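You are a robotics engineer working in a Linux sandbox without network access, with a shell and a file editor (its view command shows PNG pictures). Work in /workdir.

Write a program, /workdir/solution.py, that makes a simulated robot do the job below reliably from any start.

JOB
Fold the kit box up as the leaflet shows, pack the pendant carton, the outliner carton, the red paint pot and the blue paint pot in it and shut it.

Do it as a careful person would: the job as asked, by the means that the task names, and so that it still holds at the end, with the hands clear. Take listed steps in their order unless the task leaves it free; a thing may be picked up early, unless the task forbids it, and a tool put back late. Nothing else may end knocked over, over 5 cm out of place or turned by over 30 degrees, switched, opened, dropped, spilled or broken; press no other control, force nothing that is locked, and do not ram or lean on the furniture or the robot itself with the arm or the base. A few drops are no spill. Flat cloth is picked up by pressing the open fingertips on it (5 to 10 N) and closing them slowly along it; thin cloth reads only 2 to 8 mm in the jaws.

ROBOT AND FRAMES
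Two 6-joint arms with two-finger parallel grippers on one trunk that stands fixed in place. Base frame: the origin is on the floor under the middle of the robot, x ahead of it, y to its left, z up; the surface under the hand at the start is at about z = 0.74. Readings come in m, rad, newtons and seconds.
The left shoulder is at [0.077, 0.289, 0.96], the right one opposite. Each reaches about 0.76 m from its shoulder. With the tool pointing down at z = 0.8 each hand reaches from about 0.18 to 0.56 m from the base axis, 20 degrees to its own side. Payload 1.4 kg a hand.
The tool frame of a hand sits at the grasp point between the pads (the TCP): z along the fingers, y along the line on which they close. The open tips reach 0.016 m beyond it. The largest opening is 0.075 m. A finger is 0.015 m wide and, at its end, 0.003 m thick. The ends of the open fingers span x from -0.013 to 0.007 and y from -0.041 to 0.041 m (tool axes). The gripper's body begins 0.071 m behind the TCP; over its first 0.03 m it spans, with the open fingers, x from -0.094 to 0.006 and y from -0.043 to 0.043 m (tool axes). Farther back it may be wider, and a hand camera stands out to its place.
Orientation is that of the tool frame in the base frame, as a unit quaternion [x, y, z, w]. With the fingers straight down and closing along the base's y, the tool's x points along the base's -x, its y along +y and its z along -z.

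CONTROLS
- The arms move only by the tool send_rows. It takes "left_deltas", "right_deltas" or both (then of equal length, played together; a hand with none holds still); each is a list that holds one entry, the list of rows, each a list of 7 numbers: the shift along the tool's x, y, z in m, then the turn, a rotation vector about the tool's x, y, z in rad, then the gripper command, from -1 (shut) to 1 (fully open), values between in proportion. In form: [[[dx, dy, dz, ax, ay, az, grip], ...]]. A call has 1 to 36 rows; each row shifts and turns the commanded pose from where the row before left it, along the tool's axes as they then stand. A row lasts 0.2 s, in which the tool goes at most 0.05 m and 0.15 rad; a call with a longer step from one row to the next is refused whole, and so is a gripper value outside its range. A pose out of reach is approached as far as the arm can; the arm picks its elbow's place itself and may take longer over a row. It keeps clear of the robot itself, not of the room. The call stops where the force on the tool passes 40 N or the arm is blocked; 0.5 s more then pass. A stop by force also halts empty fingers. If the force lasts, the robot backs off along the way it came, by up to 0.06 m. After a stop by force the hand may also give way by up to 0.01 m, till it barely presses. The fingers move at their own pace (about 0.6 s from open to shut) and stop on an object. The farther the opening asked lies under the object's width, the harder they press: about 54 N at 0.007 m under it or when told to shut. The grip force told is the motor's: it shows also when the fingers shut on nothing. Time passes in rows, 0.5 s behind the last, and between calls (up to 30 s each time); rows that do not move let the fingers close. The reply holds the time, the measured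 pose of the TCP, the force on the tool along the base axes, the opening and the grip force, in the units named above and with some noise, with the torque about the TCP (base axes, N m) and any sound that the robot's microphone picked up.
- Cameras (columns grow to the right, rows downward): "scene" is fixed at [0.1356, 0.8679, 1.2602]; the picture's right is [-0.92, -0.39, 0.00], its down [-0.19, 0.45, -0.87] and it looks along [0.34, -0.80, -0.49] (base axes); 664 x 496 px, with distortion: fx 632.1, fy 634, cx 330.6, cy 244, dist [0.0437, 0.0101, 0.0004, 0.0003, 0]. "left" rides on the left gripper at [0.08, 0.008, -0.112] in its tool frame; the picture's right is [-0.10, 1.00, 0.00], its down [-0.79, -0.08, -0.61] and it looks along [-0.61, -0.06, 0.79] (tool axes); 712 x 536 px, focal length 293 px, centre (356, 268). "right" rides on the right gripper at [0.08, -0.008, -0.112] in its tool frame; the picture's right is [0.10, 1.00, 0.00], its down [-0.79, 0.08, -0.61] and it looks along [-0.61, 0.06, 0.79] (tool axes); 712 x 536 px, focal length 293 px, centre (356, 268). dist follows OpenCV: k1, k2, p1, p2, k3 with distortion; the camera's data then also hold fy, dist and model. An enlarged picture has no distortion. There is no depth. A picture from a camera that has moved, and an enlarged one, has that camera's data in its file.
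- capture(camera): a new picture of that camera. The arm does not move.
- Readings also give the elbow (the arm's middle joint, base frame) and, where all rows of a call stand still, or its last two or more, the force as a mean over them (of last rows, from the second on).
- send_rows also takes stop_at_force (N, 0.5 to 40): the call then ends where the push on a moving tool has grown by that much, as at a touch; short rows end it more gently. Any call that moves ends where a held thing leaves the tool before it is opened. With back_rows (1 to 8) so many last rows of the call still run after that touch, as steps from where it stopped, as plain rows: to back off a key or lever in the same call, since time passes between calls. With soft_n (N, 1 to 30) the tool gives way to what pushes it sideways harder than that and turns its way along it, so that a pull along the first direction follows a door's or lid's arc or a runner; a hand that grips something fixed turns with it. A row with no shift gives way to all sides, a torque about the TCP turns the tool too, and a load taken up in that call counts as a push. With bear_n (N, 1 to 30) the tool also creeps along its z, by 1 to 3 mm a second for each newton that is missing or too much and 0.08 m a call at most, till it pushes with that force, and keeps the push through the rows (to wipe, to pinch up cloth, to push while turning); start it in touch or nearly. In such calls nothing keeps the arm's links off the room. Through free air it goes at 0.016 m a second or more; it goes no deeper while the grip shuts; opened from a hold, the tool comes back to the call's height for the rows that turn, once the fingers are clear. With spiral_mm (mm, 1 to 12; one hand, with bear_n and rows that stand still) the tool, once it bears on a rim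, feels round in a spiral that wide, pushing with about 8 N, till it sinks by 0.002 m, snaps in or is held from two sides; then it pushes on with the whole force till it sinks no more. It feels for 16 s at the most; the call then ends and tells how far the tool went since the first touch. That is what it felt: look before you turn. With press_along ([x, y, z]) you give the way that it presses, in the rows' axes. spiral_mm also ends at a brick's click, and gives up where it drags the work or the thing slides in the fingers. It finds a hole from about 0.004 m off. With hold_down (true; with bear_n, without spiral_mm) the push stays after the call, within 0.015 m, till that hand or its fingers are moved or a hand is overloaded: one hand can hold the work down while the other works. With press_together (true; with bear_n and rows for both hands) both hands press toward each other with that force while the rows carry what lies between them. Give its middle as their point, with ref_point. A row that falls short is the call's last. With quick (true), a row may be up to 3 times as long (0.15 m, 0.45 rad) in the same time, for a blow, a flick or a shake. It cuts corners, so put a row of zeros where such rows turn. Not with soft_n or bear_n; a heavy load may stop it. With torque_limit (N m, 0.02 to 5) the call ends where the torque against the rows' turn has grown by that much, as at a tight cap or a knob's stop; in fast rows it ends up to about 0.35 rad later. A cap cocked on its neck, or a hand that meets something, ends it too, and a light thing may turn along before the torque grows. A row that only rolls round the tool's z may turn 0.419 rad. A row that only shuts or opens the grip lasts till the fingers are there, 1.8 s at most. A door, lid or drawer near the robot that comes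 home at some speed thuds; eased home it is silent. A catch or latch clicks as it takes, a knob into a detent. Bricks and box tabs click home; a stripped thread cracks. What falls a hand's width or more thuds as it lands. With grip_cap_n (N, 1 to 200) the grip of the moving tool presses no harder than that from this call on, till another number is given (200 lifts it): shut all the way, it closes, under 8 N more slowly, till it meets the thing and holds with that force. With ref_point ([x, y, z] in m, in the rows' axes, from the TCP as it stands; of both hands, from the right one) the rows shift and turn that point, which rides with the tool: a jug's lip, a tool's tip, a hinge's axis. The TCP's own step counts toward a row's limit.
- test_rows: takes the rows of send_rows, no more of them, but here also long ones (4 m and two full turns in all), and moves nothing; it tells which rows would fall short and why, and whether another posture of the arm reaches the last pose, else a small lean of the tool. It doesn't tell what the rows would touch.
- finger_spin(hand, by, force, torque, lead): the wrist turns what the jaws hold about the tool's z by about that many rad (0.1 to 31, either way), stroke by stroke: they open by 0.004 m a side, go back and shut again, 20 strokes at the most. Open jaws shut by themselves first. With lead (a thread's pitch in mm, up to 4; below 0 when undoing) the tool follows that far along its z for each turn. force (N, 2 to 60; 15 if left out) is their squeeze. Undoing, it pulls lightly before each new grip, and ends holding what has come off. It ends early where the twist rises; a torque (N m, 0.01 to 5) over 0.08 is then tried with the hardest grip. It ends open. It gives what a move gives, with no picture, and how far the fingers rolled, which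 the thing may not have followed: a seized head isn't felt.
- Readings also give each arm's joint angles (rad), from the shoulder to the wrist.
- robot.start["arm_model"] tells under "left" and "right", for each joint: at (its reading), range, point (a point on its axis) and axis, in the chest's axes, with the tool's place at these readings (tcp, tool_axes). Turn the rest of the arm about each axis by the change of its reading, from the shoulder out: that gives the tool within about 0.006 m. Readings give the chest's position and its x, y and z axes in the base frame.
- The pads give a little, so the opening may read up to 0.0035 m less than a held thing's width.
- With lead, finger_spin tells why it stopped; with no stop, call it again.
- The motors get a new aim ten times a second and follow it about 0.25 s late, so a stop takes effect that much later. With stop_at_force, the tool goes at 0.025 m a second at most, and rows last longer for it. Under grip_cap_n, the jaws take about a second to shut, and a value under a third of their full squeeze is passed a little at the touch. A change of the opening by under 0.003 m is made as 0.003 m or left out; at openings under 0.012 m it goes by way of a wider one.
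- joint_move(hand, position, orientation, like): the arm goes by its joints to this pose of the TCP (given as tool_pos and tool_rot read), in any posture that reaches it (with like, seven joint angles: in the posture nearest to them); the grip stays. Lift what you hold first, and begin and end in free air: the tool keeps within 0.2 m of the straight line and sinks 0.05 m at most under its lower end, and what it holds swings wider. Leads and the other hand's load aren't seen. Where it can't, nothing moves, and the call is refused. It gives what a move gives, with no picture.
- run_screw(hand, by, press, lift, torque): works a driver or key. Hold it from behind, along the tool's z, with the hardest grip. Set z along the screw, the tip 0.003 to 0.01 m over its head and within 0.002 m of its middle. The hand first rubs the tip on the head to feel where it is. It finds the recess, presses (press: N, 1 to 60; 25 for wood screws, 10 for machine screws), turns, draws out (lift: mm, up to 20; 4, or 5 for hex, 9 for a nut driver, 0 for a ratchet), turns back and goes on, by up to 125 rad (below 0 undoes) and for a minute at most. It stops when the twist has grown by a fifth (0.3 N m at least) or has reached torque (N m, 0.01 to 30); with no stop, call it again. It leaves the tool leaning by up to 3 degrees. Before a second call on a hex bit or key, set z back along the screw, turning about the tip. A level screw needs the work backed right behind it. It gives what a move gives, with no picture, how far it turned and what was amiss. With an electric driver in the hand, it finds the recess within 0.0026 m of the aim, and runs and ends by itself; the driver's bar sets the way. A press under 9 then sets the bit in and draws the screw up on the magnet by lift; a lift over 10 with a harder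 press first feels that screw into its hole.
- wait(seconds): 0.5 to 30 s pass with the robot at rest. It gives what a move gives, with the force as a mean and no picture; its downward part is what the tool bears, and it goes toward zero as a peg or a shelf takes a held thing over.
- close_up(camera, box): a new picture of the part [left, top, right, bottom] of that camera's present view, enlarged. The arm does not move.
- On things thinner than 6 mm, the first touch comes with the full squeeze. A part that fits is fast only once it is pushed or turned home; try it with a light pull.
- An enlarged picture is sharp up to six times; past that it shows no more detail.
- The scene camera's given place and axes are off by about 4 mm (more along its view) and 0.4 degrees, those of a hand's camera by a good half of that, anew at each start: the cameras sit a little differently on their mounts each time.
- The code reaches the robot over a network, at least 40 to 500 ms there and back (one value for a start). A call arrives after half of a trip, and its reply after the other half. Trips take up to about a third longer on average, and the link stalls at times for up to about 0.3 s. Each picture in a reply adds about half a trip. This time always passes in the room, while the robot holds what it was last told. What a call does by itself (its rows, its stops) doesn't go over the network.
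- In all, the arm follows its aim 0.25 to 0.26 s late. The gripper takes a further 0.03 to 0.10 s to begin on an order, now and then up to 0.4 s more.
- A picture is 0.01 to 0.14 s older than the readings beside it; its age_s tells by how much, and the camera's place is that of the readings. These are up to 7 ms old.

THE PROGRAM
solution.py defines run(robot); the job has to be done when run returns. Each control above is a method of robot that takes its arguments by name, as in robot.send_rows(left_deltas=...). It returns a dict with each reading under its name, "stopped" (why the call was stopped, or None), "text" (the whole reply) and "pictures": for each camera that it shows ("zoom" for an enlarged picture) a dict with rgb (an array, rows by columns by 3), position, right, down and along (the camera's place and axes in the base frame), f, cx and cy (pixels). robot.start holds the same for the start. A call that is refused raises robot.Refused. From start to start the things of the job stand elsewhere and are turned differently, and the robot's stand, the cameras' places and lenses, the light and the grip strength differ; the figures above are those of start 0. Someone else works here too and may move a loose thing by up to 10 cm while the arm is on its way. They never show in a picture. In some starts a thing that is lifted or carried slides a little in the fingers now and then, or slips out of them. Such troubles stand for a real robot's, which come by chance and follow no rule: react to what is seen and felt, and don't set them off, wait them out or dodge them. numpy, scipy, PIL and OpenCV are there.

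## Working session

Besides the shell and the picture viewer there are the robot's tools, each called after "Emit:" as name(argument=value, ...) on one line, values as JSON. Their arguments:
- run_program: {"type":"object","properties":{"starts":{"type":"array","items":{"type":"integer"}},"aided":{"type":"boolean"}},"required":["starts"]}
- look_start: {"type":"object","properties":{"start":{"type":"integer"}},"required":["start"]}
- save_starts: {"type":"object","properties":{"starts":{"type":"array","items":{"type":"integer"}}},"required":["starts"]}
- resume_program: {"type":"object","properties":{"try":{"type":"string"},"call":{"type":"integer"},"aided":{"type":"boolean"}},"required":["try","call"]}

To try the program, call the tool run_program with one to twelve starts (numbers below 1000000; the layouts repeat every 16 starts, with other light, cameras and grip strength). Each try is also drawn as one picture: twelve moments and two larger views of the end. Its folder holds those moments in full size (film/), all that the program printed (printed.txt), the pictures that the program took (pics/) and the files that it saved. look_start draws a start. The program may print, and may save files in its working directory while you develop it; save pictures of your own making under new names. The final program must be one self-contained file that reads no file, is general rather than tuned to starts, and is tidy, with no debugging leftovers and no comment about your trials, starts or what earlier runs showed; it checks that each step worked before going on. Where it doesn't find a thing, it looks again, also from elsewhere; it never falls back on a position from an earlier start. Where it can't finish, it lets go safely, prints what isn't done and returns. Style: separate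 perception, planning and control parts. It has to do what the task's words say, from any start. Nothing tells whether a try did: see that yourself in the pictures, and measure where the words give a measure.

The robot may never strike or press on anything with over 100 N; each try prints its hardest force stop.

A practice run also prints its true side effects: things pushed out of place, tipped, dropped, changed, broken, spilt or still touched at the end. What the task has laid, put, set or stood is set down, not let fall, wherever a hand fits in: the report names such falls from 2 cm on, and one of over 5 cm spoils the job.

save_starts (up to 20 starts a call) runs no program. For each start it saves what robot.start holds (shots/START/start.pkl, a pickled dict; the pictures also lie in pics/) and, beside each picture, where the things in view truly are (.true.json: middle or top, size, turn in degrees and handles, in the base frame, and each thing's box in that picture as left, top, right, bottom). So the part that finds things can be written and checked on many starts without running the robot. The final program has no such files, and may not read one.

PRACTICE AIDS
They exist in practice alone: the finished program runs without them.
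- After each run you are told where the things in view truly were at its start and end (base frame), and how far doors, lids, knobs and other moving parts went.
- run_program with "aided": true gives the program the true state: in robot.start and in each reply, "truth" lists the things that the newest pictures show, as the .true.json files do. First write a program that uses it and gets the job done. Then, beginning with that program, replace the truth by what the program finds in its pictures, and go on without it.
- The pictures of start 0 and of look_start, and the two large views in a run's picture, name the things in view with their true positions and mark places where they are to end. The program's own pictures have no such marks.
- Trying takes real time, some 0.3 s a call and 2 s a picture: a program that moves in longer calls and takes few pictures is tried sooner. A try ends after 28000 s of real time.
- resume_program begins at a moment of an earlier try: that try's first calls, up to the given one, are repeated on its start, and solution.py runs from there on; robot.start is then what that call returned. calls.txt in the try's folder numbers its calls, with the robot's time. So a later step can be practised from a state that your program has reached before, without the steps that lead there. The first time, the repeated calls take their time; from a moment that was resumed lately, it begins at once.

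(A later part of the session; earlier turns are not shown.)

```bash
cd /workdir && cat src/e_control.py
```

```text
# ======================================================================================
# Control
# ======================================================================================

class Link:
    """Calls the robot and keeps its latest readings."""

    def __init__(self, robot):
        self.robot, self.reply = robot, robot.start

    def call(self, control, **arguments):
        self.reply = getattr(self.robot, control)(**arguments)
        return self.reply


class Hand:
    """Moves one arm. The joints are soft, so friction and the wanted force are added to the commands."""

    def __init__(self, link, name):
        self.link, self.name, self.arm = link, name, Arm(name, link.robot.start)
        self.aim = self.command = self.arm.start_joints
        self.heading, self.trim, self.force = np.zeros(6), np.zeros(6), np.zeros(3)
        self.tip, self.grip = TIP, self.opening
        self.sag = vec(0, 0.005, 0.005, -0.005, 0, 0)  # refined after each swing through free air

    @property
    def q(self):
        return np.array(self.link.reply[self.name + "_joint angles"])[MOVING_JOINTS]

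    @property
    def opening(self):
        return self.link.reply[self.name + "_opening"] * 1e3

    @property
    def squeeze(self):
        return self.link.reply[self.name + "_gripper_force"]

    def where(self, tip=None):
        """Measured place of a point of the tool."""
        q = self.q - WRIST_GIVE * self.arm.torques(self.q, self.force, self.tip)
        p, R = self.arm.true_pose(q)
        return p + R @ (self.tip if tip is None else tip)

    def aimed(self):
        p, R = self.arm.true_pose(self.aim)
        return p + R @ self.tip, R

    def lag(self):
        """How far the joints are behind their commands, beyond what friction and weight explain."""
        return self.command - self.q + self.sag - self.arm.dead_band(self.q) * self.heading

    def pushing(self):
        """The force that the tip exerts, from how far the joints lag."""
        torque = STIFFNESS * self.lag()
        levers = np.stack([self.arm.torques(self.q, axis, self.tip) for axis in (X, Y, Z)], 1)
        weight = 1 / (STIFFNESS * DEAD_BAND)
        return np.linalg.lstsq(levers * weight[:, None], torque * weight, rcond=None)[0]

    def correct(self, most):
        """Adds to the next commands what the joints fall short by, up to a pushing force of most."""
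        wanted = self.aim + WRIST_GIVE * self.arm.torques(self.aim, self.force, self.tip)
        self.trim = self.trim + 0.6 * (wanted - self.q)
        self.trim *= most / max(np.linalg.norm(self.pushing()), most)

    def spheres(self):
        return np.column_stack(self.arm.spheres(self.q, self.opening))

    def move(self, *goals, grip_cap=None):
        """Goes straight from goal to goal. False if the robot stopped on the way."""
        (p, R), tip, grip, force, rows = self.aimed(), self.tip, self.grip, self.force, []
        for goal in goals:
            end_tip = tip if goal.tip is None else goal.tip
            end_R = R if goal.R is None else goal.R
            end_p = p + R @ (end_tip - tip) if goal.p is None else goal.p
            grip = grip if goal.grip is None else goal.grip
            swing = log_rot(R.T @ end_R)
            shift = np.linalg.norm(end_p - end_R @ end_tip - p + R @ tip)
            count = max(shift / goal.speed, np.linalg.norm(swing) / min(0.11, goal.speed / 100),
                        np.linalg.norm(goal.force - force) / 4, 1)
            share = np.linspace(0, 1, int(np.ceil(count - 1e-3)) + 1)[1:, None]
            turns, tips = R @ exp_rot(share * swing), tip + share * (end_tip - tip)
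            aims = self.arm.true_joints(p + share * (end_p - p) - apply(turns, tips), turns)
            rows += zip(aims, tips, force + share * (goal.force - force), [grip] * len(aims))
            p, R, tip, force = end_p, end_R, end_tip, goal.force
        return self.play(rows, grip_cap)

    def swing(self, route, grip):
        """Goes by the joints through free air."""
        rows, q, self.trim = [], self.aim, np.zeros(6)
        for end in route:
            for share in np.linspace(0, 1, int(np.abs(end - q).max() / 0.08) + 2)[1:]:
                rows.append((q + share * (end - q), self.tip, np.zeros(3), grip))
            q = end
        if not self.play(rows):
            return False
        self.sag = self.sag - 0.2 * np.clip(self.lag(), -0.015, 0.015)
        return True

    def play(self, rows, grip_cap=None):
        states, aim, command, heading = [], self.aim, self.command, self.heading
        for next_aim, tip, force, grip in rows + rows[-1:]:
            if self.arm.margin(next_aim) < 0:
                raise Trouble(f"the {self.name} hand cannot reach where it has to go")
            heading = np.clip(heading + (next_aim - aim) / 0.002, -1, 1)
            torque = self.arm.torques(next_aim, force, tip)
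            target = (next_aim + self.trim - self.sag + self.arm.dead_band(next_aim) * heading
                      + torque * (1 / STIFFNESS + WRIST_GIVE))
            target = np.clip(target, self.arm.limits[0] + 0.01, self.arm.limits[1] - 0.01)
            p, R = self.arm.pose(np.array([command, target]))
            parts = int(max(np.linalg.norm(p[1] - p[0]) / 46, np.linalg.norm(log_rot(R[0].T @ R[1])) / 0.14)) + 1
            states += [(command + (target - command) * (k + 1) / parts, next_aim, heading, tip, force, grip)
                       for k in range(parts)]
            aim, command = next_aim, target
        return all(self.send(states[i:i + 36], grip_cap) for i in range(0, len(states), 36))

    def send(self, states, grip_cap):
        p, R = self.arm.pose(np.array([self.command] + [state[0] for state in states]))
        grips = np.clip([2 * state[-1] / MAX_OPENING - 1 for state in states], -1, 1)
        back = transposed(R[:-1])
        rows = np.column_stack([apply(back, np.diff(p, axis=0)) / 1e3, log_rot(back @ R[1:]), grips])
        options = {} if grip_cap is None else {"grip_cap_n": grip_cap}
        reply = self.link.call("send_rows", **{self.name + "_deltas": [rows.tolist()]}, **options)
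        self.command, self.aim, self.heading, self.tip, self.force, self.grip = states[-1]
        SPY.log.append((self.name, self.command, self.q, self.heading, self.force, self.aim, self.trim))  # DEV
        short = [text for key, text in reply.items() if "out of reach" in key]
        if reply["stopped"] or short:
            note("STOP", reply["stopped"], short)
        if reply["stopped"]:
            self.command = self.aim = self.q
            self.heading, self.trim, self.force = np.zeros(6), np.zeros(6), np.zeros(3)
        elif short:
            row = int(short[0].split()[1].strip(",")) - 1
            self.command, self.aim, self.heading, self.tip, self.force, self.grip = states[row]
        return not (reply["stopped"] or short)

    def wait(self, seconds):
        self.link.call("wait", seconds=seconds)

    def settle(self, p):
        """Corrects the aim till the tip is over p."""
        for _ in range(3):
            miss = (p - self.where()) * (1, 1, 0)
            if np.linalg.norm(miss) < 1.5:
                break
            self.move(Goal(self.aimed()[0] + 0.8 * miss))

    def touch_down(self, p, force):
        """Sets the tip on the surface at p and presses. Returns where it stands."""
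        self.move(Goal(p + 9 * Z))
        self.settle(p)
        over = self.aimed()[0]
        self.move(Goal(vec(*over[:2], p[2] - 6), speed=4))
        foot = self.where()
        self.move(Goal(foot, force=-force * Z))
        return foot


class Rig:
    """Both hands, and what they know of the room."""

    PARK = [vec(x, y, 930) for x in (230, 280) for y in (400, 340, 280)]

    def __init__(self, robot):
        self.link, self.room = Link(robot), Room()
        self.hands = {name: Hand(self.link, name) for name in HANDS}
        self.arms = {name: hand.arm for name, hand in self.hands.items()}

    def other(self, hand):
        return self.hands[HANDS[hand.name == "left"]]

    def parking(self, hand):
        """Joint angles at which a hand is out of the way."""
        p = np.array(self.PARK) * (1, 1, 1) * hand.arm.mirror * (1, -1, 1)
        R = np.array([DOWN] * len(p))
        score = ease(hand.arm, self.room, p, R, TIP, 0, working=False)
        return hand.arm.true_joints(p - R @ TIP, R)[np.argmax(score - 0.01 * np.arange(len(p)))]

    def parked_spheres(self):
        """For each hand, where the other one is when it is parked."""
        return {name: np.column_stack(self.other(hand).arm.spheres(self.parking(self.other(hand)), 0))
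                for name, hand in self.hands.items()}

    def swing(self, hand, q, grip):
        if np.abs(q - hand.aim).max() > 0.01 or grip != hand.grip:
            route = plan_route(hand.arm, self.room, hand.aim, q, max(grip, hand.opening),
                               others=self.other(hand).spheres())
            if not hand.swing(route, grip):
                raise Trouble(f"the {hand.name} arm was stopped on its way")

    def park(self, hand):
        self.swing(hand, self.parking(hand), 0)

    def travel(self, hand, p, R, tip=TIP, grip=0.0):
        hand.tip = tip
        self.swing(hand, hand.arm.true_joints(p - R @ tip, R), grip)

    def make_way(self, hand, path):
        """Parks the other hand unless it is well clear of a path."""
        other = self.other(hand).spheres()
        if (sphere_distance(other[:, :3], swept_spheres(hand.arm, path)) - other[:, 3]).min() < 40:
            self.park(self.other(hand))

    def carry(self, plan):
        """Takes the blank by a raised panel and slides it to another place."""
        hand, first = self.hands[plan.hand], plan.path[0]
        self.park(self.other(hand))
        self.travel(hand, first.p, first.R, first.tip, first.grip)
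        for part in (plan.path[1:3], plan.path[3:-2], plan.path[-2:]):
            if not hand.move(*part, grip_cap=20):
                raise Trouble(f"the {hand.name} hand was stopped")


class Levering:
    """Starts a fold with one hand that stays anchored on the parent panel. In each pass the jaws bite
    the panel's edge and the hand rolls; the crease keeps a part of that, and the next bite is deeper."""

    LEVEL = -3.2  # roll at which one finger stands on the card and the other on the table
    SQUEEZE, INWARD, SLACK, DWELL = 11.0, 4.0, 9.0, 7.0

    def __init__(self, rig, lever):
        self.rig, self.lever, self.hand = rig, lever, rig.hands[lever.hand]
        self.foot = None

    def goal(self, roll, opening, grip=None, pressing=1.0):
        return Goal(self.foot, self.lever.turn(roll), self.lever.tip(opening), opening if grip is None else grip,
                    -pressing * (PRESS * Z + self.INWARD * self.lever.out), speed=8)

    def land(self, roll, opening):
        lever = self.lever
        self.rig.park(self.rig.other(self.hand))
        self.rig.travel(self.hand, lever.foot + 45 * Z, lever.turn(roll), lever.tip(opening), opening)
        self.foot = self.hand.touch_down(lever.foot, PRESS)
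        self.hand.move(self.goal(roll, opening))

    def squeeze(self, roll, expected):
        """Rolls while the jaws press on. True if they have met the edge."""
        self.hand.move(self.goal(roll, expected, max(expected - 11, 6)), grip_cap=self.SQUEEZE)
        watch(self, roll)
        return self.hand.squeeze > 2

    def fold(self, span, angle, wanted):
        """span gives the distance from the anchor to the edge at a panel's angle.
        Returns the angle at which the panel should now rest."""
        hand, level = self.hand, self.LEVEL if angle < 10 else 0.0
        self.land(level, min(span(angle) + self.SLACK, MAX_OPENING))
        for _ in range(4):
            held = self.squeeze(level, span(angle)) or self.squeeze(level, hand.opening)
            bite, roll = hand.opening, level
            while held and roll < self.lever.most - 1:
                roll += (self.lever.most - level) / 3
                held = self.squeeze(roll, hand.opening - 1)
            hand.wait(self.DWELL)
            angle = max(angle, rest_angle(angle + roll - level - 6))
            wide, level = min(bite + 7, MAX_OPENING), 0.0
            hand.move(self.goal(roll, hand.opening + 6), self.goal(roll * 0.6, wide), self.goal(level, wide))
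            watch(self, level)
            if angle > wanted or not held:
                break
        hand.move(self.goal(level, wide, pressing=0), Goal(self.foot + 55 * Z, speed=12))
        return angle


class Pushing:
    """One hand holds the blank down while the other follows a path against the card's spring."""

    MOST = 11.0

    def __init__(self, rig, plan):
        self.rig, self.plan = rig, plan
        self.hand = rig.hands[plan.hand]
        self.holder = rig.other(self.hand)
        self.foot = None

    def begin(self):
        hold, first = self.plan.holder, self.plan.path[0]
        over = replace(hold, p=hold.p + STANDOFF * Z, grip=0.0)
        self.rig.make_way(self.holder, [over, replace(over, p=hold.p)])
        self.rig.travel(self.holder, over.p, over.R, over.tip)
        self.holder.touch_down(hold.p, HOLD)
        self.foot = self.holder.where()
        self.rig.travel(self.hand, first.p, first.R, first.tip, first.grip)

    def slid(self):
        """How far the blank has moved, taking the holding finger along."""
        return (self.holder.where() - self.foot) * (1, 1, 0)

    def follow(self, goals):
        for goal in goals:
            pressing = goal.force.any()
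            if pressing:
                self.hand.correct(self.MOST)
            else:
                self.hand.trim = self.hand.trim * 0.3
            if not self.hand.move(replace(goal, p=goal.p + self.slid(), speed=8 if pressing else 15)):
                raise Trouble(f"the {self.hand.name} hand was stopped")
            if goal.dwell:
                self.hand.wait(goal.dwell)
            watch_push(self, goal)

    def end(self):
        foot = self.holder.where()
        self.holder.move(Goal(foot + 3 * Z), Goal(foot + 85 * Z, speed=15))
```

```bash
cd /workdir && cat dev/aid.py dev/e15.py mk.sh v.sh; cat sim.py
```

```text
import pickle
np.set_printoptions(precision=1,suppress=True,linewidth=200)
NAMES={'right side':'side+','left side':'side-','right front ear':'front ear+','left front ear':'front ear-','right back ear':'back ear+','left back ear':'back ear-','front wall':'front','wall top':'top','inner wall':'inner','back wall':'back','lid':'lid','right lid wing':'wing+','left lid wing':'wing-','lid flap':'flap'}
SHORT=lambda n:''.join(w[0] for w in n.rstrip('+-').split())+n[-1] if n[-1] in '+-' else n
def note(*a): print(*a)
class Spy:
    "counts calls, keeps truth, pictures and the state for resuming"
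    def __init__(s,robot,start=None):
        s.r=robot;s.start=start or robot.start;s.Refused=getattr(robot,'Refused',RuntimeError);s.n=0;s.time=0;s.text='';s.things={};s.ang={};s.shots=[];s.marks={};s.rig=None;s.eat(robot.start);s.log=[]
    def eat(s,r):
        s.fresh={}
        for t in r.get('truth',[]):
            s.things[t['name']]=t
            if 'now' in t: s.fresh[NAMES[t['name'][8:]]]=t['now']
        s.ang.update(s.fresh)
    def __getattr__(s,k):
        def f(**kw):
            r=getattr(s.r,k)(**kw);s.n+=1;s.time=r.get('time_s',0) or getattr(s,'time',0)
            if k=='send_rows':
                s.text=r.get('text','')
                for l in s.text.splitlines():
                    if any(w in l for w in('lick','thud','sound','crack')): print('SOUND',l[:160])
            if k in('capture','close_up'):
                s.eat(r);pic=dict(list(r['pictures'].values())[0]);pic['rgb']=cv2.imencode('.png',pic['rgb'])[1] if KEEP else None
                s.shots.append(dict(n=s.n,cam=kw['camera'],pic=pic,truth=r.get('truth'),ang=dict(s.ang),q={h:x.q for h,x in s.rig.hands.items()},errors={h:x.errors for h,x in s.rig.arms.items()}))
            return r
        return f
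    def box(s):
        t=s.things['kit box'];return Box(turn(Z,t['yaw']),vec(t['centre'][0]*1e3,t['centre'][1]*1e3,740),{**dict.fromkeys(PANELS,0.),**s.ang})
    def angles(s): return ' '.join(f"{SHORT(n)}={a:.0f}" for n,a in sorted(s.fresh.items()) if abs(a)>1.5)
    def mark(s,name):
        g=s.rig;s.marks[name]=dict(n=s.n,ang=dict(s.ang),things=dict(s.things),room=pickle.dumps(plain(g.room)),hands={h:{**{k:v for k,v in vars(x).items() if k not in('link','arm')},'errors':x.arm.errors} for h,x in g.hands.items()})
        print('mark',name,s.n,'t=%.0f'%s.time)
    def save(s): pickle.dump(dict(shots=s.shots,marks=s.marks,log=s.log,start={**s.start,'pictures':{c:{k:v for k,v in p.items() if k!='rgb'} for c,p in s.start['pictures'].items()}}),open('data.pkl','wb'))
KEEP=True
def plain(o):
    if hasattr(o,'__dataclass_fields__'): return ('@',type(o).__name__,{k:plain(v) for k,v in vars(o).items()})
    if isinstance(o,dict): return {k:plain(v) for k,v in o.items()}
    return o
def unplain(o):
    if isinstance(o,tuple) and len(o)==3 and isinstance(o[0],str) and o[0]=='@': return globals()[o[1]](**{k:unplain(v) for k,v in o[2].items()})
    if isinstance(o,dict): return {k:unplain(v) for k,v in o.items()}
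    return o
def begin(robot):
    global SPY
    S=globals().get('STATE');SPY=Spy(robot,S and S['start']);rig=SPY.rig=Rig(SPY)
    if S:
        SPY.n=S['n'];SPY.ang=S['ang'];SPY.things=S['things'];rig.room=unplain(pickle.loads(S['room']))
        for h,d in S['hands'].items(): rig.arms[h].errors=d.pop('errors');vars(rig.hands[h]).update({k:v for k,v in d.items() if k not in('q','opening','squeeze')})
        rig.link.reply=robot.start
    return rig
def run(robot):
    rig=begin(robot)
    try: main(rig)
    except Trouble as e: print('TROUBLE',e)
    finally: SPY.save()
def truth(rig,cam='scene'):
    SPY.capture(camera=cam);rig.room.box=SPY.box();return rig.room.box
def zoom(P,half=130):
    cam=SPY.start['pictures']['scene'];d=np.array(P)/1e3-cam['position'];z=d@np.array(cam['along'])
    u=cam['f']*(d@np.array(cam['right']))/z+cam['cx'];v=cam['f']*(d@np.array(cam['down']))/z+cam['cy'];r=half/1e3*cam['f']/z
    u=np.clip(u,r,664-r);v=np.clip(v,r*.75,496-r*.75)
    SPY.close_up(camera='scene',box=[float(x) for x in(u-r,v-r*.747,u+r,v+r*.747)])
VERB=True
def watch(lv,roll):
    if not VERB: return
    h=lv.hand;SPY.capture(camera=h.name);B=SPY.box()
    print(f' r{roll:.0f} w{h.opening:.1f} f{h.squeeze:.1f}',(h.where(lv.lever.tip(h.opening))-lv.foot)@B.R,' '.join('%.0f'%SPY.fresh.get(w,-99) for w in WATCH))
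def aided_calibration(rig,hands=HANDS):
    B=rig.room.box=SPY.box()
    for h in rig.hands.values(): rig.park(h)
    for name in hands:
        hand=rig.hands[name];a=hand.arm;sg=1 if name=='left' else -1;c=B.at(0,30,0);obs=[]
        for x,y,z,yaw,lx,ly in[(20,100,110,0,0,10),(100,0,70,40,-15,20),(0,-30,70,70,0,20),(0,0,60,-20,10,0),(50,160,90,30,-10,10)]:
            rig.travel(hand,c+vec(x,sg*y,z),tool_turn(-sg*yaw,lx,sg*ly));pic=SPY.capture(camera=name)['pictures'][name]
            R=camera_axes(pic)@a.lens_turn.T;q=a.joints(np.array(pic['position'])*1e3-R@a.lens,R);pc,C=a.camera_pose(q)
            Rc,tc,info=OLD['fit_flat'](pic,C.T@B.R,C.T@(B.origin-pc))
            if info['n']<80: continue
            C=B.R@Rc.T;obs.append((q,B.origin-C@tc,C))
            def res(e):
                out=[e/a.ERROR_SPREAD]
                for q,p,C in obs:
                    p1,C1=a.camera_pose(q,e);out+=[p1+C1[:,2]*180-p-C[:,2]*180,log_rot(C1@C.T)/.005]
                return np.concatenate(out)
            for _ in range(2):
                r=res(a.errors);J=np.array([(res(a.errors+e*1e-5)-r)/1e-5 for e in np.eye(12)]).T
                a.errors=a.errors-np.linalg.lstsq(J,r,rcond=None)[0]
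        if obs: print(name,len(obs),np.degrees(a.errors[:6]),a.errors[6:9],'rms %.1f'%np.std(res(a.errors)[12:]))
        rig.park(hand)

def show(plan,B):
    f=lambda R:'x%s z%s'%(np.round(B.R.T@R[:,0],1),np.round(B.R.T@R[:,2],1))
    print('plan',plan.hand,'%.2f'%plan.score,f(plan.path[-1].R),'hold',B.local(plan.holder.p),f(plan.holder.R))
def watch_push(pu,goal):
    if not VERB: return
    h=pu.hand;B=pu.rig.room.box;zoom(h.where()-10*Z,110)
    print(' ',B.local(goal.p).round().astype(int),'e',(B.local(h.where())-B.local(goal.p)).round().astype(int),'F',(h.pushing()@B.R).round().astype(int),'sl',(pu.slid()@B.R)[:2].round().astype(int),B.local(SPY.box().origin)[:2].round().astype(int),' '.join(f"{SHORT(n)}={SPY.fresh[n]:.0f}" for n in WATCH if n in SPY.fresh))
def push(rig,plan,verb=False):
    global VERB
    V=VERB;VERB=V and verb;show(plan,rig.room.box);pu=Pushing(rig,plan);pu.begin();pu.follow(plan.path[1:]);pu.end();VERB=V
    truth(rig);print(SPY.angles());return pu
def lift(rig,name,places,inset,depth,wanted):
    truth(rig)
    lever,score=plan_lever(rig.arms,rig.room,name,places,inset,{42:.6,36:.5,30:.3,25:0},rig.parked_spheres())
    print(name,lever.hand,rig.room.box.local(lever.foot),lever.side,lever.lean,lever.most,'%.2f'%score)
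    lv=Levering(rig,lever);a=lv.fold(lambda a:inset+depth*cosd(a),0,wanted);print(a,'foot',rig.room.box.local(lv.foot));truth(rig);print(SPY.angles())
def sides(rig):
    global WATCH
    for name,s in(('side+',1),('side-',-1)):
        WATCH=[name];lift(rig,name,(-50,-25,0,25,50),11,53,32)
        plans=[plan_fold(rig.arms,rig.room,name,53,pl,138,16,[(x*s,y) for y in(60*e,30*e) for x in(-35,0,-55,35)]) for e in(1,-1) for pl in(0,-30*e,-55*e)]
        push(rig,max(plans,key=lambda p:p.score),s>0)
    SPY.mark('sides')
def knee(rig):
    global WATCH
    WATCH=['inner','top','front'];lift(rig,'inner',(0,-12,12),3,49.7,38);SPY.mark('knee')
def ears(rig):
    global WATCH
    for name in('back ear+','back ear-','front ear+','front ear-'):
        WATCH=[name,'side'+name[-1]];B=truth(rig)
        push(rig,plan_ear(rig.arms,rig.room,name),name=='front ear-')
    SPY.mark('ears')
def front(rig):
    global WATCH
    WATCH=['front','top','inner','front ear+','front ear-','side+','side-'];B=truth(rig)
    push(rig,plan_raise(rig.arms,rig.room),True);SPY.mark('raised')
def roll(rig):
    global WATCH
    WATCH=['front','top','inner','front ear+','front ear-','side+','side-'];B=truth(rig)
    plan=plan_roll(rig.arms,rig.room);show(plan,B)
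    pu=Pushing(rig,plan);pu.begin();pu.follow(plan.path[1:]);h=pu.hand;print('w %.1f f %.1f'%(h.opening,h.squeeze))
    h.move(Goal(),grip_cap=200);watch_push(pu,plan.path[-1]);print('w %.1f f %.1f'%(h.opening,h.squeeze))
    pu.end();SPY.mark('pinched');return pu
def main(rig):
    sides(rig);knee(rig);ears(rig);front(rig);roll(rig)
#!/bin/bash
# mk.sh eN [run mark] : build a dev solution.py; with run+mark, embed that state for resume_program
cat src/[a-f]_*.py > solution.py
python3 - $2 $3 >> solution.py <<'P'
import sys,pickle,base64,glob
print('OLD={};exec(%r,OLD)'%(open('/workdir/dev/kin.py').read()+open('/workdir/dev/model.py').read()))
if len(sys.argv)>1:
    d=glob.glob(f'/workdir/runs/{sys.argv[1]}*')[0];D=pickle.load(open(d+'/data.pkl','rb'));S={**D['marks'][sys.argv[2]],'start':D['start']}
    print("STATE=__import__('pickle').loads(__import__('base64').b64decode(%r))"%base64.b64encode(pickle.dumps(S)))
    print('resume',d.split('/')[-1],'call',S['n'],file=sys.stderr)
P
cat dev/aid.py dev/$1.py >> solution.py
#!/bin/bash
# v.sh cols width first [count] : montage of the newest run's pictures
d=${RUN:-$(ls -d runs/* | tail -1)}
python3 mont.py $1 $2 $(ls $d/pics/*${PAT}*.png | tail -n +$3 | head -n ${4:-99})
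"own rough physics model of blank + two soft arms, same API as the robot"
import sys,pickle,glob,os,time,numpy as np,mujoco,cv2
def load(*extra):
    G={'__name__':'sol'};src=''.join(open(f).read() for f in sorted(glob.glob('/workdir/src/[a-f]_*.py')))+open('/workdir/dev/aid.py').read()+''.join(open(f'/workdir/dev/{e}.py').read() for e in extra)
    exec(compile(src,'/tmp/all.py','exec'),G);open('/tmp/all.py','w').write(src);G['KEEP']=False;G['SIM']=True
    G['Arm'].misreading=lambda s,q,e:e[:6]+0*q
    return G
LIM={'side':135,'inner':155,'top':155,'front':160,'back':160,'lid':160}
f3=lambda v:' '.join('%.6f'%x for x in np.ravel(v))
class Sim:
    Refused=RuntimeError
    def __init__(s,G,pose=(367,32,4),state={},mu=.35,muf=.7,mut=.35,seed=0,err=0.,lock=()):
        s.G=G;s.start=pickle.load(open('/workdir/shots/9/start.pkl','rb'));P=G['PANELS'];s.names=[n for n in P if n!='base'];rng=np.random.default_rng(seed);s.lock=list(lock);s.latched=False
        meshes=[];s.polys={}
        def mesh(n,pts): meshes.append(f'<mesh name="{n}" vertex="{f3(np.array(pts)/1e3)}"/>');return n
        def panel(n):
            p=P[n];o=np.array(p.outline,float);pv=np.array(p.pivot,float)
            if n=='inner': o=o[o[:,1]>-192]
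            rel=pv-(np.array(P[p.parent].pivot) if p.parent else 0);area=cv2.contourArea(o.astype(np.float32))*1e-6
            g=f'<geom type="mesh" mesh="{mesh(n,[(*(v-pv),z) for v in o for z in(-1.5,1.5)])}" mass="{area*.5}" friction="{mu}" contype="1" conaffinity="7"/>'+''.join(panel(c) for c in P if P[c].parent==n)
            if not p.parent: return f'<body name="base" pos="{pose[0]/1e3} {pose[1]/1e3} .7415" euler="0 0 {np.radians(pose[2])}"><joint type="free" armature="1e-4"/>{g}</body>'
            return f'<body name="{n}" pos="{f3(rel/1e3)} 0"><joint name="{n}" axis="{f3(p.axis)} 0" range="-.3 {np.radians(LIM.get(n.rstrip("+-"),160))}" armature="1e-4" damping=".004" solreflimit=".004 1" solimplimit=".99 .999 .001"/>{g}</body>'
        box=panel('base');arms='';act='';eq=''
        for sd in(1,-1):
            cs=lambda h,b,t:[(x,sd*y,15.5-h) for x in(6,b) for y in(0,t)]
            mesh(f'f{sd}a',cs(0,-7,3)+cs(25,-28,6));mesh(f'f{sd}b',cs(25,-28,6)+cs(48,-52,14));mesh(f'f{sd}c',cs(48,-52,14)+cs(72,-88,23))
        for h in('left','right'):
            m=np.array([1,-1 if h=='left' else 1,1.]);t='';n=0
            for j,(pos,ax) in enumerate(zip([(60,-300,960),(20,0,0),(0,0,264),(-60,0,245),(0,0,74),(0,0,0)],[2,1,1,1,0,1])):
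                kp=G['STIFFNESS'][j]/1e3;a=f3(np.eye(3)[ax]*m*m[1]);I='<inertial pos="0 0 0" mass=".2" diaginertia="1e-4 1e-4 1e-4"/>'
                give=f'<joint axis="{a}" stiffness="83" damping="1" armature=".002"/>' if j in(3,4) else ''
                t+=f'<body pos="{f3(np.array(pos)*m/1e3)}" gravcomp="1">{I}<joint name="{h}{j}" axis="{a}" armature="{kp*1e-3}" damping="{kp*.08}" frictionloss="{kp*G["DEAD_BAND"][j]*rng.uniform(.8,1.2)}" solimpfriction=".99 .999 .001" solreffriction=".004 1"/>{give}'
                act+=f'<position joint="{h}{j}" kp="{kp}"/>'
            Rz=G['Arm'].ZERO_TURN;pt=(Rz@G['Arm'].TOOL)*m;Rz=Rz*np.outer(m,m);C=f'contype="2" conaffinity="{4|(16 if h=="left" else 8)}" priority="1" friction="{muf}" mass=".02"'.replace('contype="2"',f'contype="{2|(8 if h=="left" else 16)}"')
            t+=f'<body name="{h}" pos="{f3(pt/1e3)}" xyaxes="{f3(Rz[:,0])} {f3(Rz[:,1])}" gravcomp="1"><geom type="box" pos="-.044 0 -.086" size=".05 .043 .015" {C}/><geom type="cylinder" pos="-.044 0 -.14" size=".029 .05" {C}/><geom type="capsule" fromto="0 0 -.12 .08 0 -.118" size=".008" {C}/><geom type="sphere" pos=".086 0 -.114" size=".022" {C}/>'
            for sd in(1,-1): t+=f'<body gravcomp="1"><joint name="{h}f{sd}" type="slide" axis="0 {sd} 0" range="0 .0375" armature=".5" damping="60"/>'+''.join(f'<geom type="mesh" mesh="f{sd}{k}" {C}/>' for k in'abc')+'</body>'
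            arms+=t+'</body>'*7;eq+=f'<joint joint1="{h}f1" joint2="{h}f-1" solref=".004 1" solimp=".99 .999 .001"/>';act+=f'<position joint="{h}f1" kp="30000" forcerange="-108 108"/>'
        eq+='<connect name="latch" body1="inner" body2="base" anchor="0 -.0497 0" active="false" solref=".02 1"/>'
        s.m=M=mujoco.MjModel.from_xml_string(f'''<mujoco><compiler angle="radian"/><option timestep=".001" integrator="implicitfast" cone="elliptic" impratio="10"><flag multiccd="enable"/></option>
<default><geom solref=".004 1" solimp=".98 .995 .001"/></default><asset>{"".join(meshes)}</asset><worldbody><geom type="plane" size="2 2 1" pos="0 0 .74" contype="4" conaffinity="0" friction="{mut}" priority="1"/>{box}{arms}</worldbody><equality>{eq}</equality><actuator>{act}</actuator></mujoco>''')
        s.d=D=mujoco.MjData(M);J=lambda n:M.joint(n).id;s.j=np.array([J(n) for n in s.names]);s.qa=M.jnt_qposadr[s.j];s.da=M.jnt_dofadr[s.j]
        M.eq_data[-1,3:6]=(0,-.0747,.0033);M.dof_solimp[s.da,:2]=.99,.999;M.dof_solref[s.da,0]=.004
        s.L=np.array([{'side':156,'back ear':48,'front ear':48,'front':155,'top':147,'inner':147,'back':153,'lid':145,'flap':134,'wing':140}[n.rstrip('+-')] for n in s.names])/156*rng.uniform(1-err*.1,1+err*.1,len(s.names))
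        s.mx=np.array([float(state.get(n,(0,0))[0]) for n in s.names]);D.qpos[s.qa]=np.radians([state.get(n,(0,0))[1] for n in s.names])
        s.h={}
        for i,h in enumerate(('left','right')):
            a=G['Arm'](h,s.start);qa=M.jnt_qposadr[[J(f'{h}{j}') for j in range(6)]];off=rng.normal(0,1,6)*err*np.array([.004,.003,.003,.005,.005,.005])
            s.h[h]=dict(a=a,qa=qa,c=slice(7*i,7*i+6),g=7*i+6,fa=M.jnt_qposadr[[J(f'{h}f1'),J(f'{h}f-1')]],off=off,cmd=a.start_joints.copy(),grip=.075,cap=54)
            D.qpos[qa]=D.ctrl[7*i:7*i+6]=a.start_joints+off;D.qpos[s.h[h]['fa']]=D.ctrl[7*i+6]=.0375
        s.ang=np.zeros(len(s.names));s.step(.3);s.start={**s.start,**s.reply(),'truth':s.truth()};s.film=[]
    def place(s,rig,h,q,w=0):
        "teleport"
        H=s.h[h];s.d.qpos[H['qa']]=s.d.ctrl[H['c']]=q+H['off'];H['cmd']=q.copy();s.d.qpos[H['fa']]=s.d.ctrl[H['g']]=w/2e3;H['grip']=w/1e3;x=rig.hands[h];x.aim=x.command=q.copy();x.grip=w;rig.link.reply=s.reply()
    def step(s,T,goal={}):
        M,D=s.m,s.d;n=int(round(T/.01));a={h:D.ctrl[s.h[h]['c']].copy() for h in goal}
        for k in range(n):
            th=s.ang=np.degrees(D.qpos[s.qa]);mx=s.mx=np.maximum(s.mx,th);My=s.L*np.interp(mx,[14,40],[.19,.14]);top=np.maximum(mx,14);rest=np.maximum(.52*top-7,0)
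            M.jnt_stiffness[s.j]=.89*My/np.radians(top-rest);M.qpos_spring[s.qa]=np.radians(rest);M.dof_frictionloss[s.da]=.11*My*np.interp(mx,[14,30],[.4,1])
            for h,H in s.h.items():
                if h in goal: D.ctrl[H['c']]=a[h]+(goal[h]+H['off']-a[h])*(k+1)/n
                D.ctrl[H['g']]+=np.clip(H['grip']/2-D.ctrl[H['g']],-6e-4,6e-4);M.actuator_forcerange[H['g']]=-2*H['cap'],108
            mujoco.mj_step(M,D,10)
            if not s.latched and s.gap()<LATCH: s.latched=True;D.eq_active[-1]=1
    def gap(s):
        b,i=s.d.body('base'),s.d.body('inner');return np.linalg.norm(b.xmat.reshape(3,3).T@(i.xpos+i.xmat.reshape(3,3)@(0,-.0497,0)-b.xpos)-(0,-.0747,.0033))*1e3
    def reply(s):
        r=dict(stopped=None,text='',time_s=s.d.time)
        for h,H in s.h.items():
            r[h+'_joint angles']=list(np.insert(s.d.qpos[H['qa']]-H['off'],2,0));r[h+'_opening']=s.d.qpos[H['fa']].sum();r[h+'_gripper_force']=max(-s.d.actuator_force[H['g']]/2,0)
        return r
    def send_rows(s,grip_cap_n=None,**kw):
        rows={h:kw[h+'_deltas'][0] for h in s.h if h+'_deltas' in kw};was=s.latched
        for k in range(len(list(rows.values())[0])):
            goal={}
            for h in rows:
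                H=s.h[h];r=np.array(rows[h][k]);p,R=H['a'].pose(H['cmd']);H['cmd']=goal[h]=H['a'].joints(p+R@r[:3]*1e3,R@s.G['exp_rot'](r[3:6]));H['grip']=(r[6]+1)*.0375
                if grip_cap_n: H['cap']=min(grip_cap_n,54)
            s.step(.2,goal)
        s.step(.4);return {**s.reply(),'text':'A click.' if s.latched>was else ''}
    def wait(s,seconds):
        s.step(min(seconds,.5));full=(.6*s.ang+7*.876)/(.52+.48*.1236);s.mx=np.where((full>s.mx)&(s.ang>14),s.mx+(full-s.mx)*(1-np.exp(-(seconds+2)/6)),s.mx);return s.reply()
    def truth(s):
        b=s.d.body('base');R=b.xmat.reshape(3,3);inv={v:k for k,v in s.G['NAMES'].items()}
        return [dict(name='kit box',centre=list(b.xpos),yaw=np.degrees(np.arctan2(R[1,0],R[0,0])))]+[dict(name='kit box '+inv[n],now=a) for n,a in zip(s.names,s.ang)]
    def capture(s,camera,**k): return {**s.reply(),'truth':s.truth(),'pictures':{camera:dict(rgb=None)}}
    def close_up(s,**k):
        s.film.append(s.d.qpos.copy());return s.capture('zoom')
    def draw(s,frames,view=(70,25),at=(0,-60,40),scale=1.5,cols=4,size=(320,240)):
        M,D=s.m,mujoco.MjData(s.m);ims=[];az,el=np.radians(view);d=np.array([np.cos(az)*np.cos(el),np.sin(az)*np.cos(el),np.sin(el)]);r=np.array([-np.sin(az),np.cos(az),0]);u=np.cross(d,r)
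        from scipy.spatial import ConvexHull
        for q in frames:
            D.qpos[:]=q;mujoco.mj_kinematics(M,D);b=D.body('base');Rb=b.xmat.reshape(3,3);im=np.full((size[1],size[0],3),235,np.uint8);zb=np.full(im.shape[:2],-1e9);yy,xx=np.mgrid[:size[1],:size[0]]
            for g in range(M.ngeom):
                if M.geom_type[g]==7: k=M.geom_dataid[g];V=M.mesh_vert[M.mesh_vertadr[k]:][:M.mesh_vertnum[k]]
                elif M.geom_type[g]==6: V=np.array([(x,y,z) for x in(-1,1) for y in(-1,1) for z in(-1,1)])*M.geom_size[g]
                else: continue
                V=((V@D.geom_xmat[g].reshape(3,3).T+D.geom_xpos[g]-b.xpos)@Rb*1e3-at)@np.array([r,-u,d]).T*scale+(size[0]/2,size[1]/2,0);H=ConvexHull(V);card=M.geom_contype[g]==1
                for t,e in zip(H.simplices,H.equations):
                    if e[2]<.02: continue
                    mk=cv2.fillConvexPoly(np.zeros(im.shape[:2],np.uint8),np.int32(V[t,:2]*8),1,8,3)>0;z=-(e[0]*xx+e[1]*yy+e[3])/e[2];mk&=np.minimum(z,V[t,2].max())>zb;zb[mk]=np.minimum(z,V[t,2].max())[mk]
                    im[mk]=np.array((90+g*37%60,160+g*53%50,230) if card else(150,150,150))*(.55+.45*abs(e[:3]@(.4,-.6,.7)))
            ims.append(im)
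        ims+=[ims[0]*0]*(-len(ims)%cols);cv2.imwrite('/tmp/m.png',np.vstack([np.hstack(ims[i:i+cols]) for i in range(0,len(ims),cols)]))
LATCH=2.5
def trial(G,fn,quiet=False,**kw):
    sim=Sim(G,**kw);rig=G['begin'](sim);G['VERB']=not quiet;rig.room.box=G['SPY'].box()
    for h in rig.hands.values(): sim.place(rig,h.name,rig.parking(h))
    try: out=fn(rig)
    except G['Trouble'] as e: out='TROUBLE %s'%e
    return sim,out
TRAY={**{n+s:(135,a) for s in'+-' for n,a in(('side',67),('back ear',68),('front ear',68))}}
```

```bash
cd /workdir && cat dev/model.py; cat t/t5.py t/t6.py t/s1.py; ls start0/pics; nproc; free -g
```

```text
import numpy as np, cv2
THICK=3.0
def mirror(poly): return [(-x,y) for x,y in poly[::-1]]
def sym(half): return half+mirror(half)
def make_panels():
    P={'base':(None,(0,0),(1,0),sym([(76.5,-81.5),(76.5,81.5)])),
       'front':('base',(0,-81.5),(-1,0),sym([(77.5,-134.5),(77.5,-81.5)])),
       'top':('front',(0,-134.5),(-1,0),sym([(73.5,-141.3),(73.5,-134.5)])),
       'inner':('top',(0,-141.3),(-1,0),sym([(24,-191),(25.5,-194),(58,-194),(59.5,-191),(70.5,-191),(73.5,-141.3)])),
       'back':('base',(0,81.5),(1,0),sym([(76.5,81.5),(76.5,134.5)])),
       'lid':('back',(0,134.5),(1,0),sym([(72.3,134.5),(72.3,288)])),
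       'flap':('lid',(0,288),(1,0),sym([(67,288),(56,331)]))}
    ear=[(79.7,78.2),(127.7,78.2),(127.7,119),(118,137),(79.7,137)]
    for s,k in((1,'+'),(-1,'-')):
        m=(lambda p:p) if s>0 else mirror
        P['side'+k]=('base',(76.5*s,0),(0,-s),m([(76.5,-78.2),(129.5,-78.2),(129.5,78.2),(76.5,78.2)]))
        P['bear'+k]=('side'+k,(0,78.2),(1,0),m(ear))
        P['fear'+k]=('side'+k,(0,-78.2),(-1,0),m([(x,-y) for x,y in ear[::-1]]))
        P['wing'+k]=('lid',(72*s,0),(0,-s),m([(72,138.5),(81,140),(90,146),(99,156),(108,170),(117,189),(117,262),(72,279)]))
    return P
PANELS=make_panels()
def frames(ang):
    "flat coordinates (mm, z from the card's mid-plane) -> box frame (mm, z from the table)"
    T={}
    for n,(par,piv,ax,poly) in PANELS.items():
        if par is None: T[n]=(np.eye(3),np.array([0,0,THICK/2]));continue
        R=rodr(np.array([*ax,0.]),np.radians(ang.get(n,0)));p=np.array([*piv,0.]);Rp,tp=T[par]
        T[n]=(Rp@R,Rp@(p-R@p)+tp)
    return T
def inside(poly,x,y):
    poly=np.asarray(poly,float);a=poly;b=np.roll(poly,-1,0)
    x=x[:,None];y=y[:,None]
    with np.errstate(divide='ignore',invalid='ignore'):
        c=((a[:,1]>y)!=(b[:,1]>y))&(x<(b[:,0]-a[:,0])*(y-a[:,1])/(b[:,1]-a[:,1])+a[:,0])
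    return c.sum(1)%2==1
def outline_samples(step=4.):
    P=[];N=[];W=[]
    for n,(_,_,_,poly) in PANELS.items():
        a=np.array(poly,float);b=np.roll(a,-1,0)
        for p,q in zip(a,b):
            L=np.linalg.norm(q-p);k=int(L/step)
            if k<1: continue
            t=(q-p)/L
            for u in (np.arange(k)+.5)/k: P.append(p+(q-p)*u);N.append([t[1],-t[0]]);W.append(n)
    P=np.array(P);N=np.array(N);W=np.array(W);keep=np.ones(len(P),bool)
    for d in(1.5,4,7):
        Q=P+d*N
        for n,v in PANELS.items(): keep&=~inside(v[3],Q[:,0],Q[:,1])
    return P[keep],N[keep],W[keep]
OUT=outline_samples()
def cardness(rgb):
    f=cv2.GaussianBlur(rgb.astype(np.float32),(0,0),0.8)
    r,g,b=f[...,0],f[...,1],f[...,2]
    return (r-b)/(r+b+12),f.mean(-1)
def sample(im,uv):
    return cv2.remap(im,uv[...,0].astype(np.float32),uv[...,1].astype(np.float32),cv2.INTER_LINEAR,borderValue=np.nan)
def fit_flat(pic,Rc,tc,verbose=False):
    "Rc,tc: box mm -> camera"
    c,lum=cardness(pic['rgb']);f=pic['f'];cc=np.array([pic['cx'],pic['cy']])
    P,N,_=OUT;R0,t0=Rc,tc;x=np.zeros(6)
    def pr(X): return X[:,:2]/X[:,2:]*f+cc
    for rad in(40,30,20,14,10,6,4,3,3):
        eye=-Rc.T@tc;z=np.where(((eye[:2]-P)*N).sum(1)>0,0.3,3.)
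        X=np.c_[P,z]@Rc.T+tc;ok=X[:,2]>30;X=X[ok]
        T=np.c_[-N[:,1],N[:,0],0*z][ok]@Rc.T;uv=pr(X);t=pr(X+T)-uv;t/=np.linalg.norm(t,axis=1)[:,None]
        n=np.c_[-t[:,1],t[:,0]];n*=np.sign(((pr(X+np.c_[N,0*z][ok]@Rc.T)-uv)*n).sum(1))[:,None]
        s=np.arange(-rad-3,rad+3.1,0.5);U=uv[:,None]+s[None,:,None]*n[:,None]
        C=sample(c,U);Lm=sample(lum,U)
        G=np.nan_to_num(C[:,:-6]-C[:,6:],nan=-1)
        good=(C[:,:-6]>0.08)&(np.nan_to_num(Lm[:,6:])>0.5*np.nanmedian(lum[c>0.15]))
        G=np.where(good,G,0);ss=s[3:-3]
        j=np.argmax(G*np.exp(-0.5*(ss/rad)**2),1);i=np.arange(len(j));g=G[i,j]
        jj=np.clip(j[:,None]+np.arange(-3,4),0,len(ss)-1);ww=np.maximum(G[i[:,None],jj]-0.5*g[:,None],0)+1e-9
        d=(ss[jj]*ww).sum(1)/ww.sum(1);m=g>0.1
        X=X[m];n=n[m];d=d[m]
        a=np.c_[n*f/X[:,2:],-(n*X[:,:2]).sum(1)*f/X[:,2]**2]
        J=np.c_[np.cross(X,a),a];w=np.ones(len(d));dx=np.zeros(6)
        pw=np.array([1/.05]*3+[1/10.]*3)**2*(max(rad/3,1))**2*3
        for _ in range(6):
            w=1/(1+((d-J@dx)/(rad/5))**2)
            H=J.T@(J*w[:,None])+np.diag(pw);dx=np.linalg.solve(H,J.T@(w*d)-pw*x)
        x+=dx;dR=Rot.from_rotvec(dx[:3]).as_matrix();Rc=dR@Rc;tc=dR@tc+dx[3:]
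    r=d-J@dx
    return Rc,tc,dict(n=int((np.abs(r)<1).sum()),tot=len(r),rms=np.sqrt((w*r*r).sum()/w.sum()),H=H,X=(X-(tc-dx[3:]))@Rc,uv=pr(X)+n*d[:,None],nrm=n,w=w)
def draw(pic,Rc,tc,ang={}):
    im=pic['rgb'].copy()
    for n,(R,t) in frames(ang).items():
        X=(np.c_[PANELS[n][3],np.full(len(PANELS[n][3]),1.5)]@R.T+t)@Rc.T+tc
        for a,b in zip(X,np.roll(X,-1,0)):
            if min(a[2],b[2])>20:
                u,v=[tuple(((p[:2]/p[2]*pic['f']+[pic['cx'],pic['cy']])*16).astype(int).tolist()) for p in(a,b)]
                cv2.line(im,u,v,(0,255,0),1,cv2.LINE_AA,4)
    return im
import sys;sys.path.insert(0,'/workdir')
from sim import *
G=load('e16')
sim,out=trial(G,G['main'],mu=.5,quiet=True,pose=(360,37,-1),state={'side+':(150,80),'side-':(150,80),'inner':(90,46)});print(out)
import sys;sys.path.insert(0,'/workdir')
from sim import *
from multiprocessing import Pool
G=load();globals().update({k:v for k,v in G.items() if k[0]!='_' and k not in('load','run')})
def f(c):
    (name,inset,depth,S,b,P,most),k=c;r=np.random.default_rng(k)
    def fn(rig):
        G['WATCH']=[name];Levering.SQUEEZE=S;Levering.INWARD=b;G['PRESS']=P
        B=rig.room.box=replace(rig.room.box,origin=rig.room.box.origin+r.uniform(-2.5,2.5,3)*(1,1,.6))
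        pv,ax,out,_=B.crease(name);lever=Lever('right',pv+1.5*Z,ax,out,*({'inner':(1,10),'side+':(-1,0)}[name]),most)
        lv=Levering(rig,lever);lv.LEVEL+=r.uniform(-1.5,1.5);held=lv.lift(inset,inset+depth,1);s=G['SPY'].r
        return '%s%.0f'%('' if held else '!',s.mx[s.names.index(name)])+('/%.0f'%s.mx[s.names.index('top')] if name=='inner' else '')
    return trial(G,fn,quiet=k>=0 and len(sys.argv)<2,muf=r.uniform(.55,.8),seed=k,err=1,mu=.5)[1]
if __name__=='__main__':
  for p in[(n,i,d,S,b,P,30) for n,i,d in(('inner',3,49.7),('side+',12,53)) for S,b,P in((12,3,20),(16,3,20),(9,3,20),(12,0,20),(12,5,24),(14,4,26))]:
    with Pool(2) as P: print(p,*P.map(f,[(p,k) for k in range(10)]),flush=True)
import sys;sys.path.insert(0,'/workdir')
from sim import *
from multiprocessing import Pool
G=load();globals().update({k:v for k,v in G.items() if k[0]!='_' and k not in('load','run')})
st=pickle.load(open('/workdir/shots/9/start.pkl','rb'));A={h:Arm(h,st) for h in HANDS}
def box(x,y,yaw,ang): return Box(turn(Z,yaw),vec(x,y,740)).folded(ang)
def f(c):
    name,x,y,yaw=c
    return plan_ear(A,Room(box(x,y,yaw,{'side+':78,'side-':78,'inner':46})),name).score
if __name__=='__main__':
  with Pool(2) as P:
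    for name in('front ear-','front ear+'):
        for yaw in(-40,-20,0,20,40):
            print(name,yaw,' | '.join(' '.join('%4.1f'%max(s,-1) for s in P.map(f,[(name,x,y,yaw) for x in(330,360,390,420)])) for y in(-60,20,100)),flush=True)
000_left.json
000_left.png
000_right.json
000_right.png
000_scene.json
000_scene.png
2
               total        used        free      shared  buff/cache   available
Mem:               3           0           3           0           0           3
Swap:              0           0           0
```

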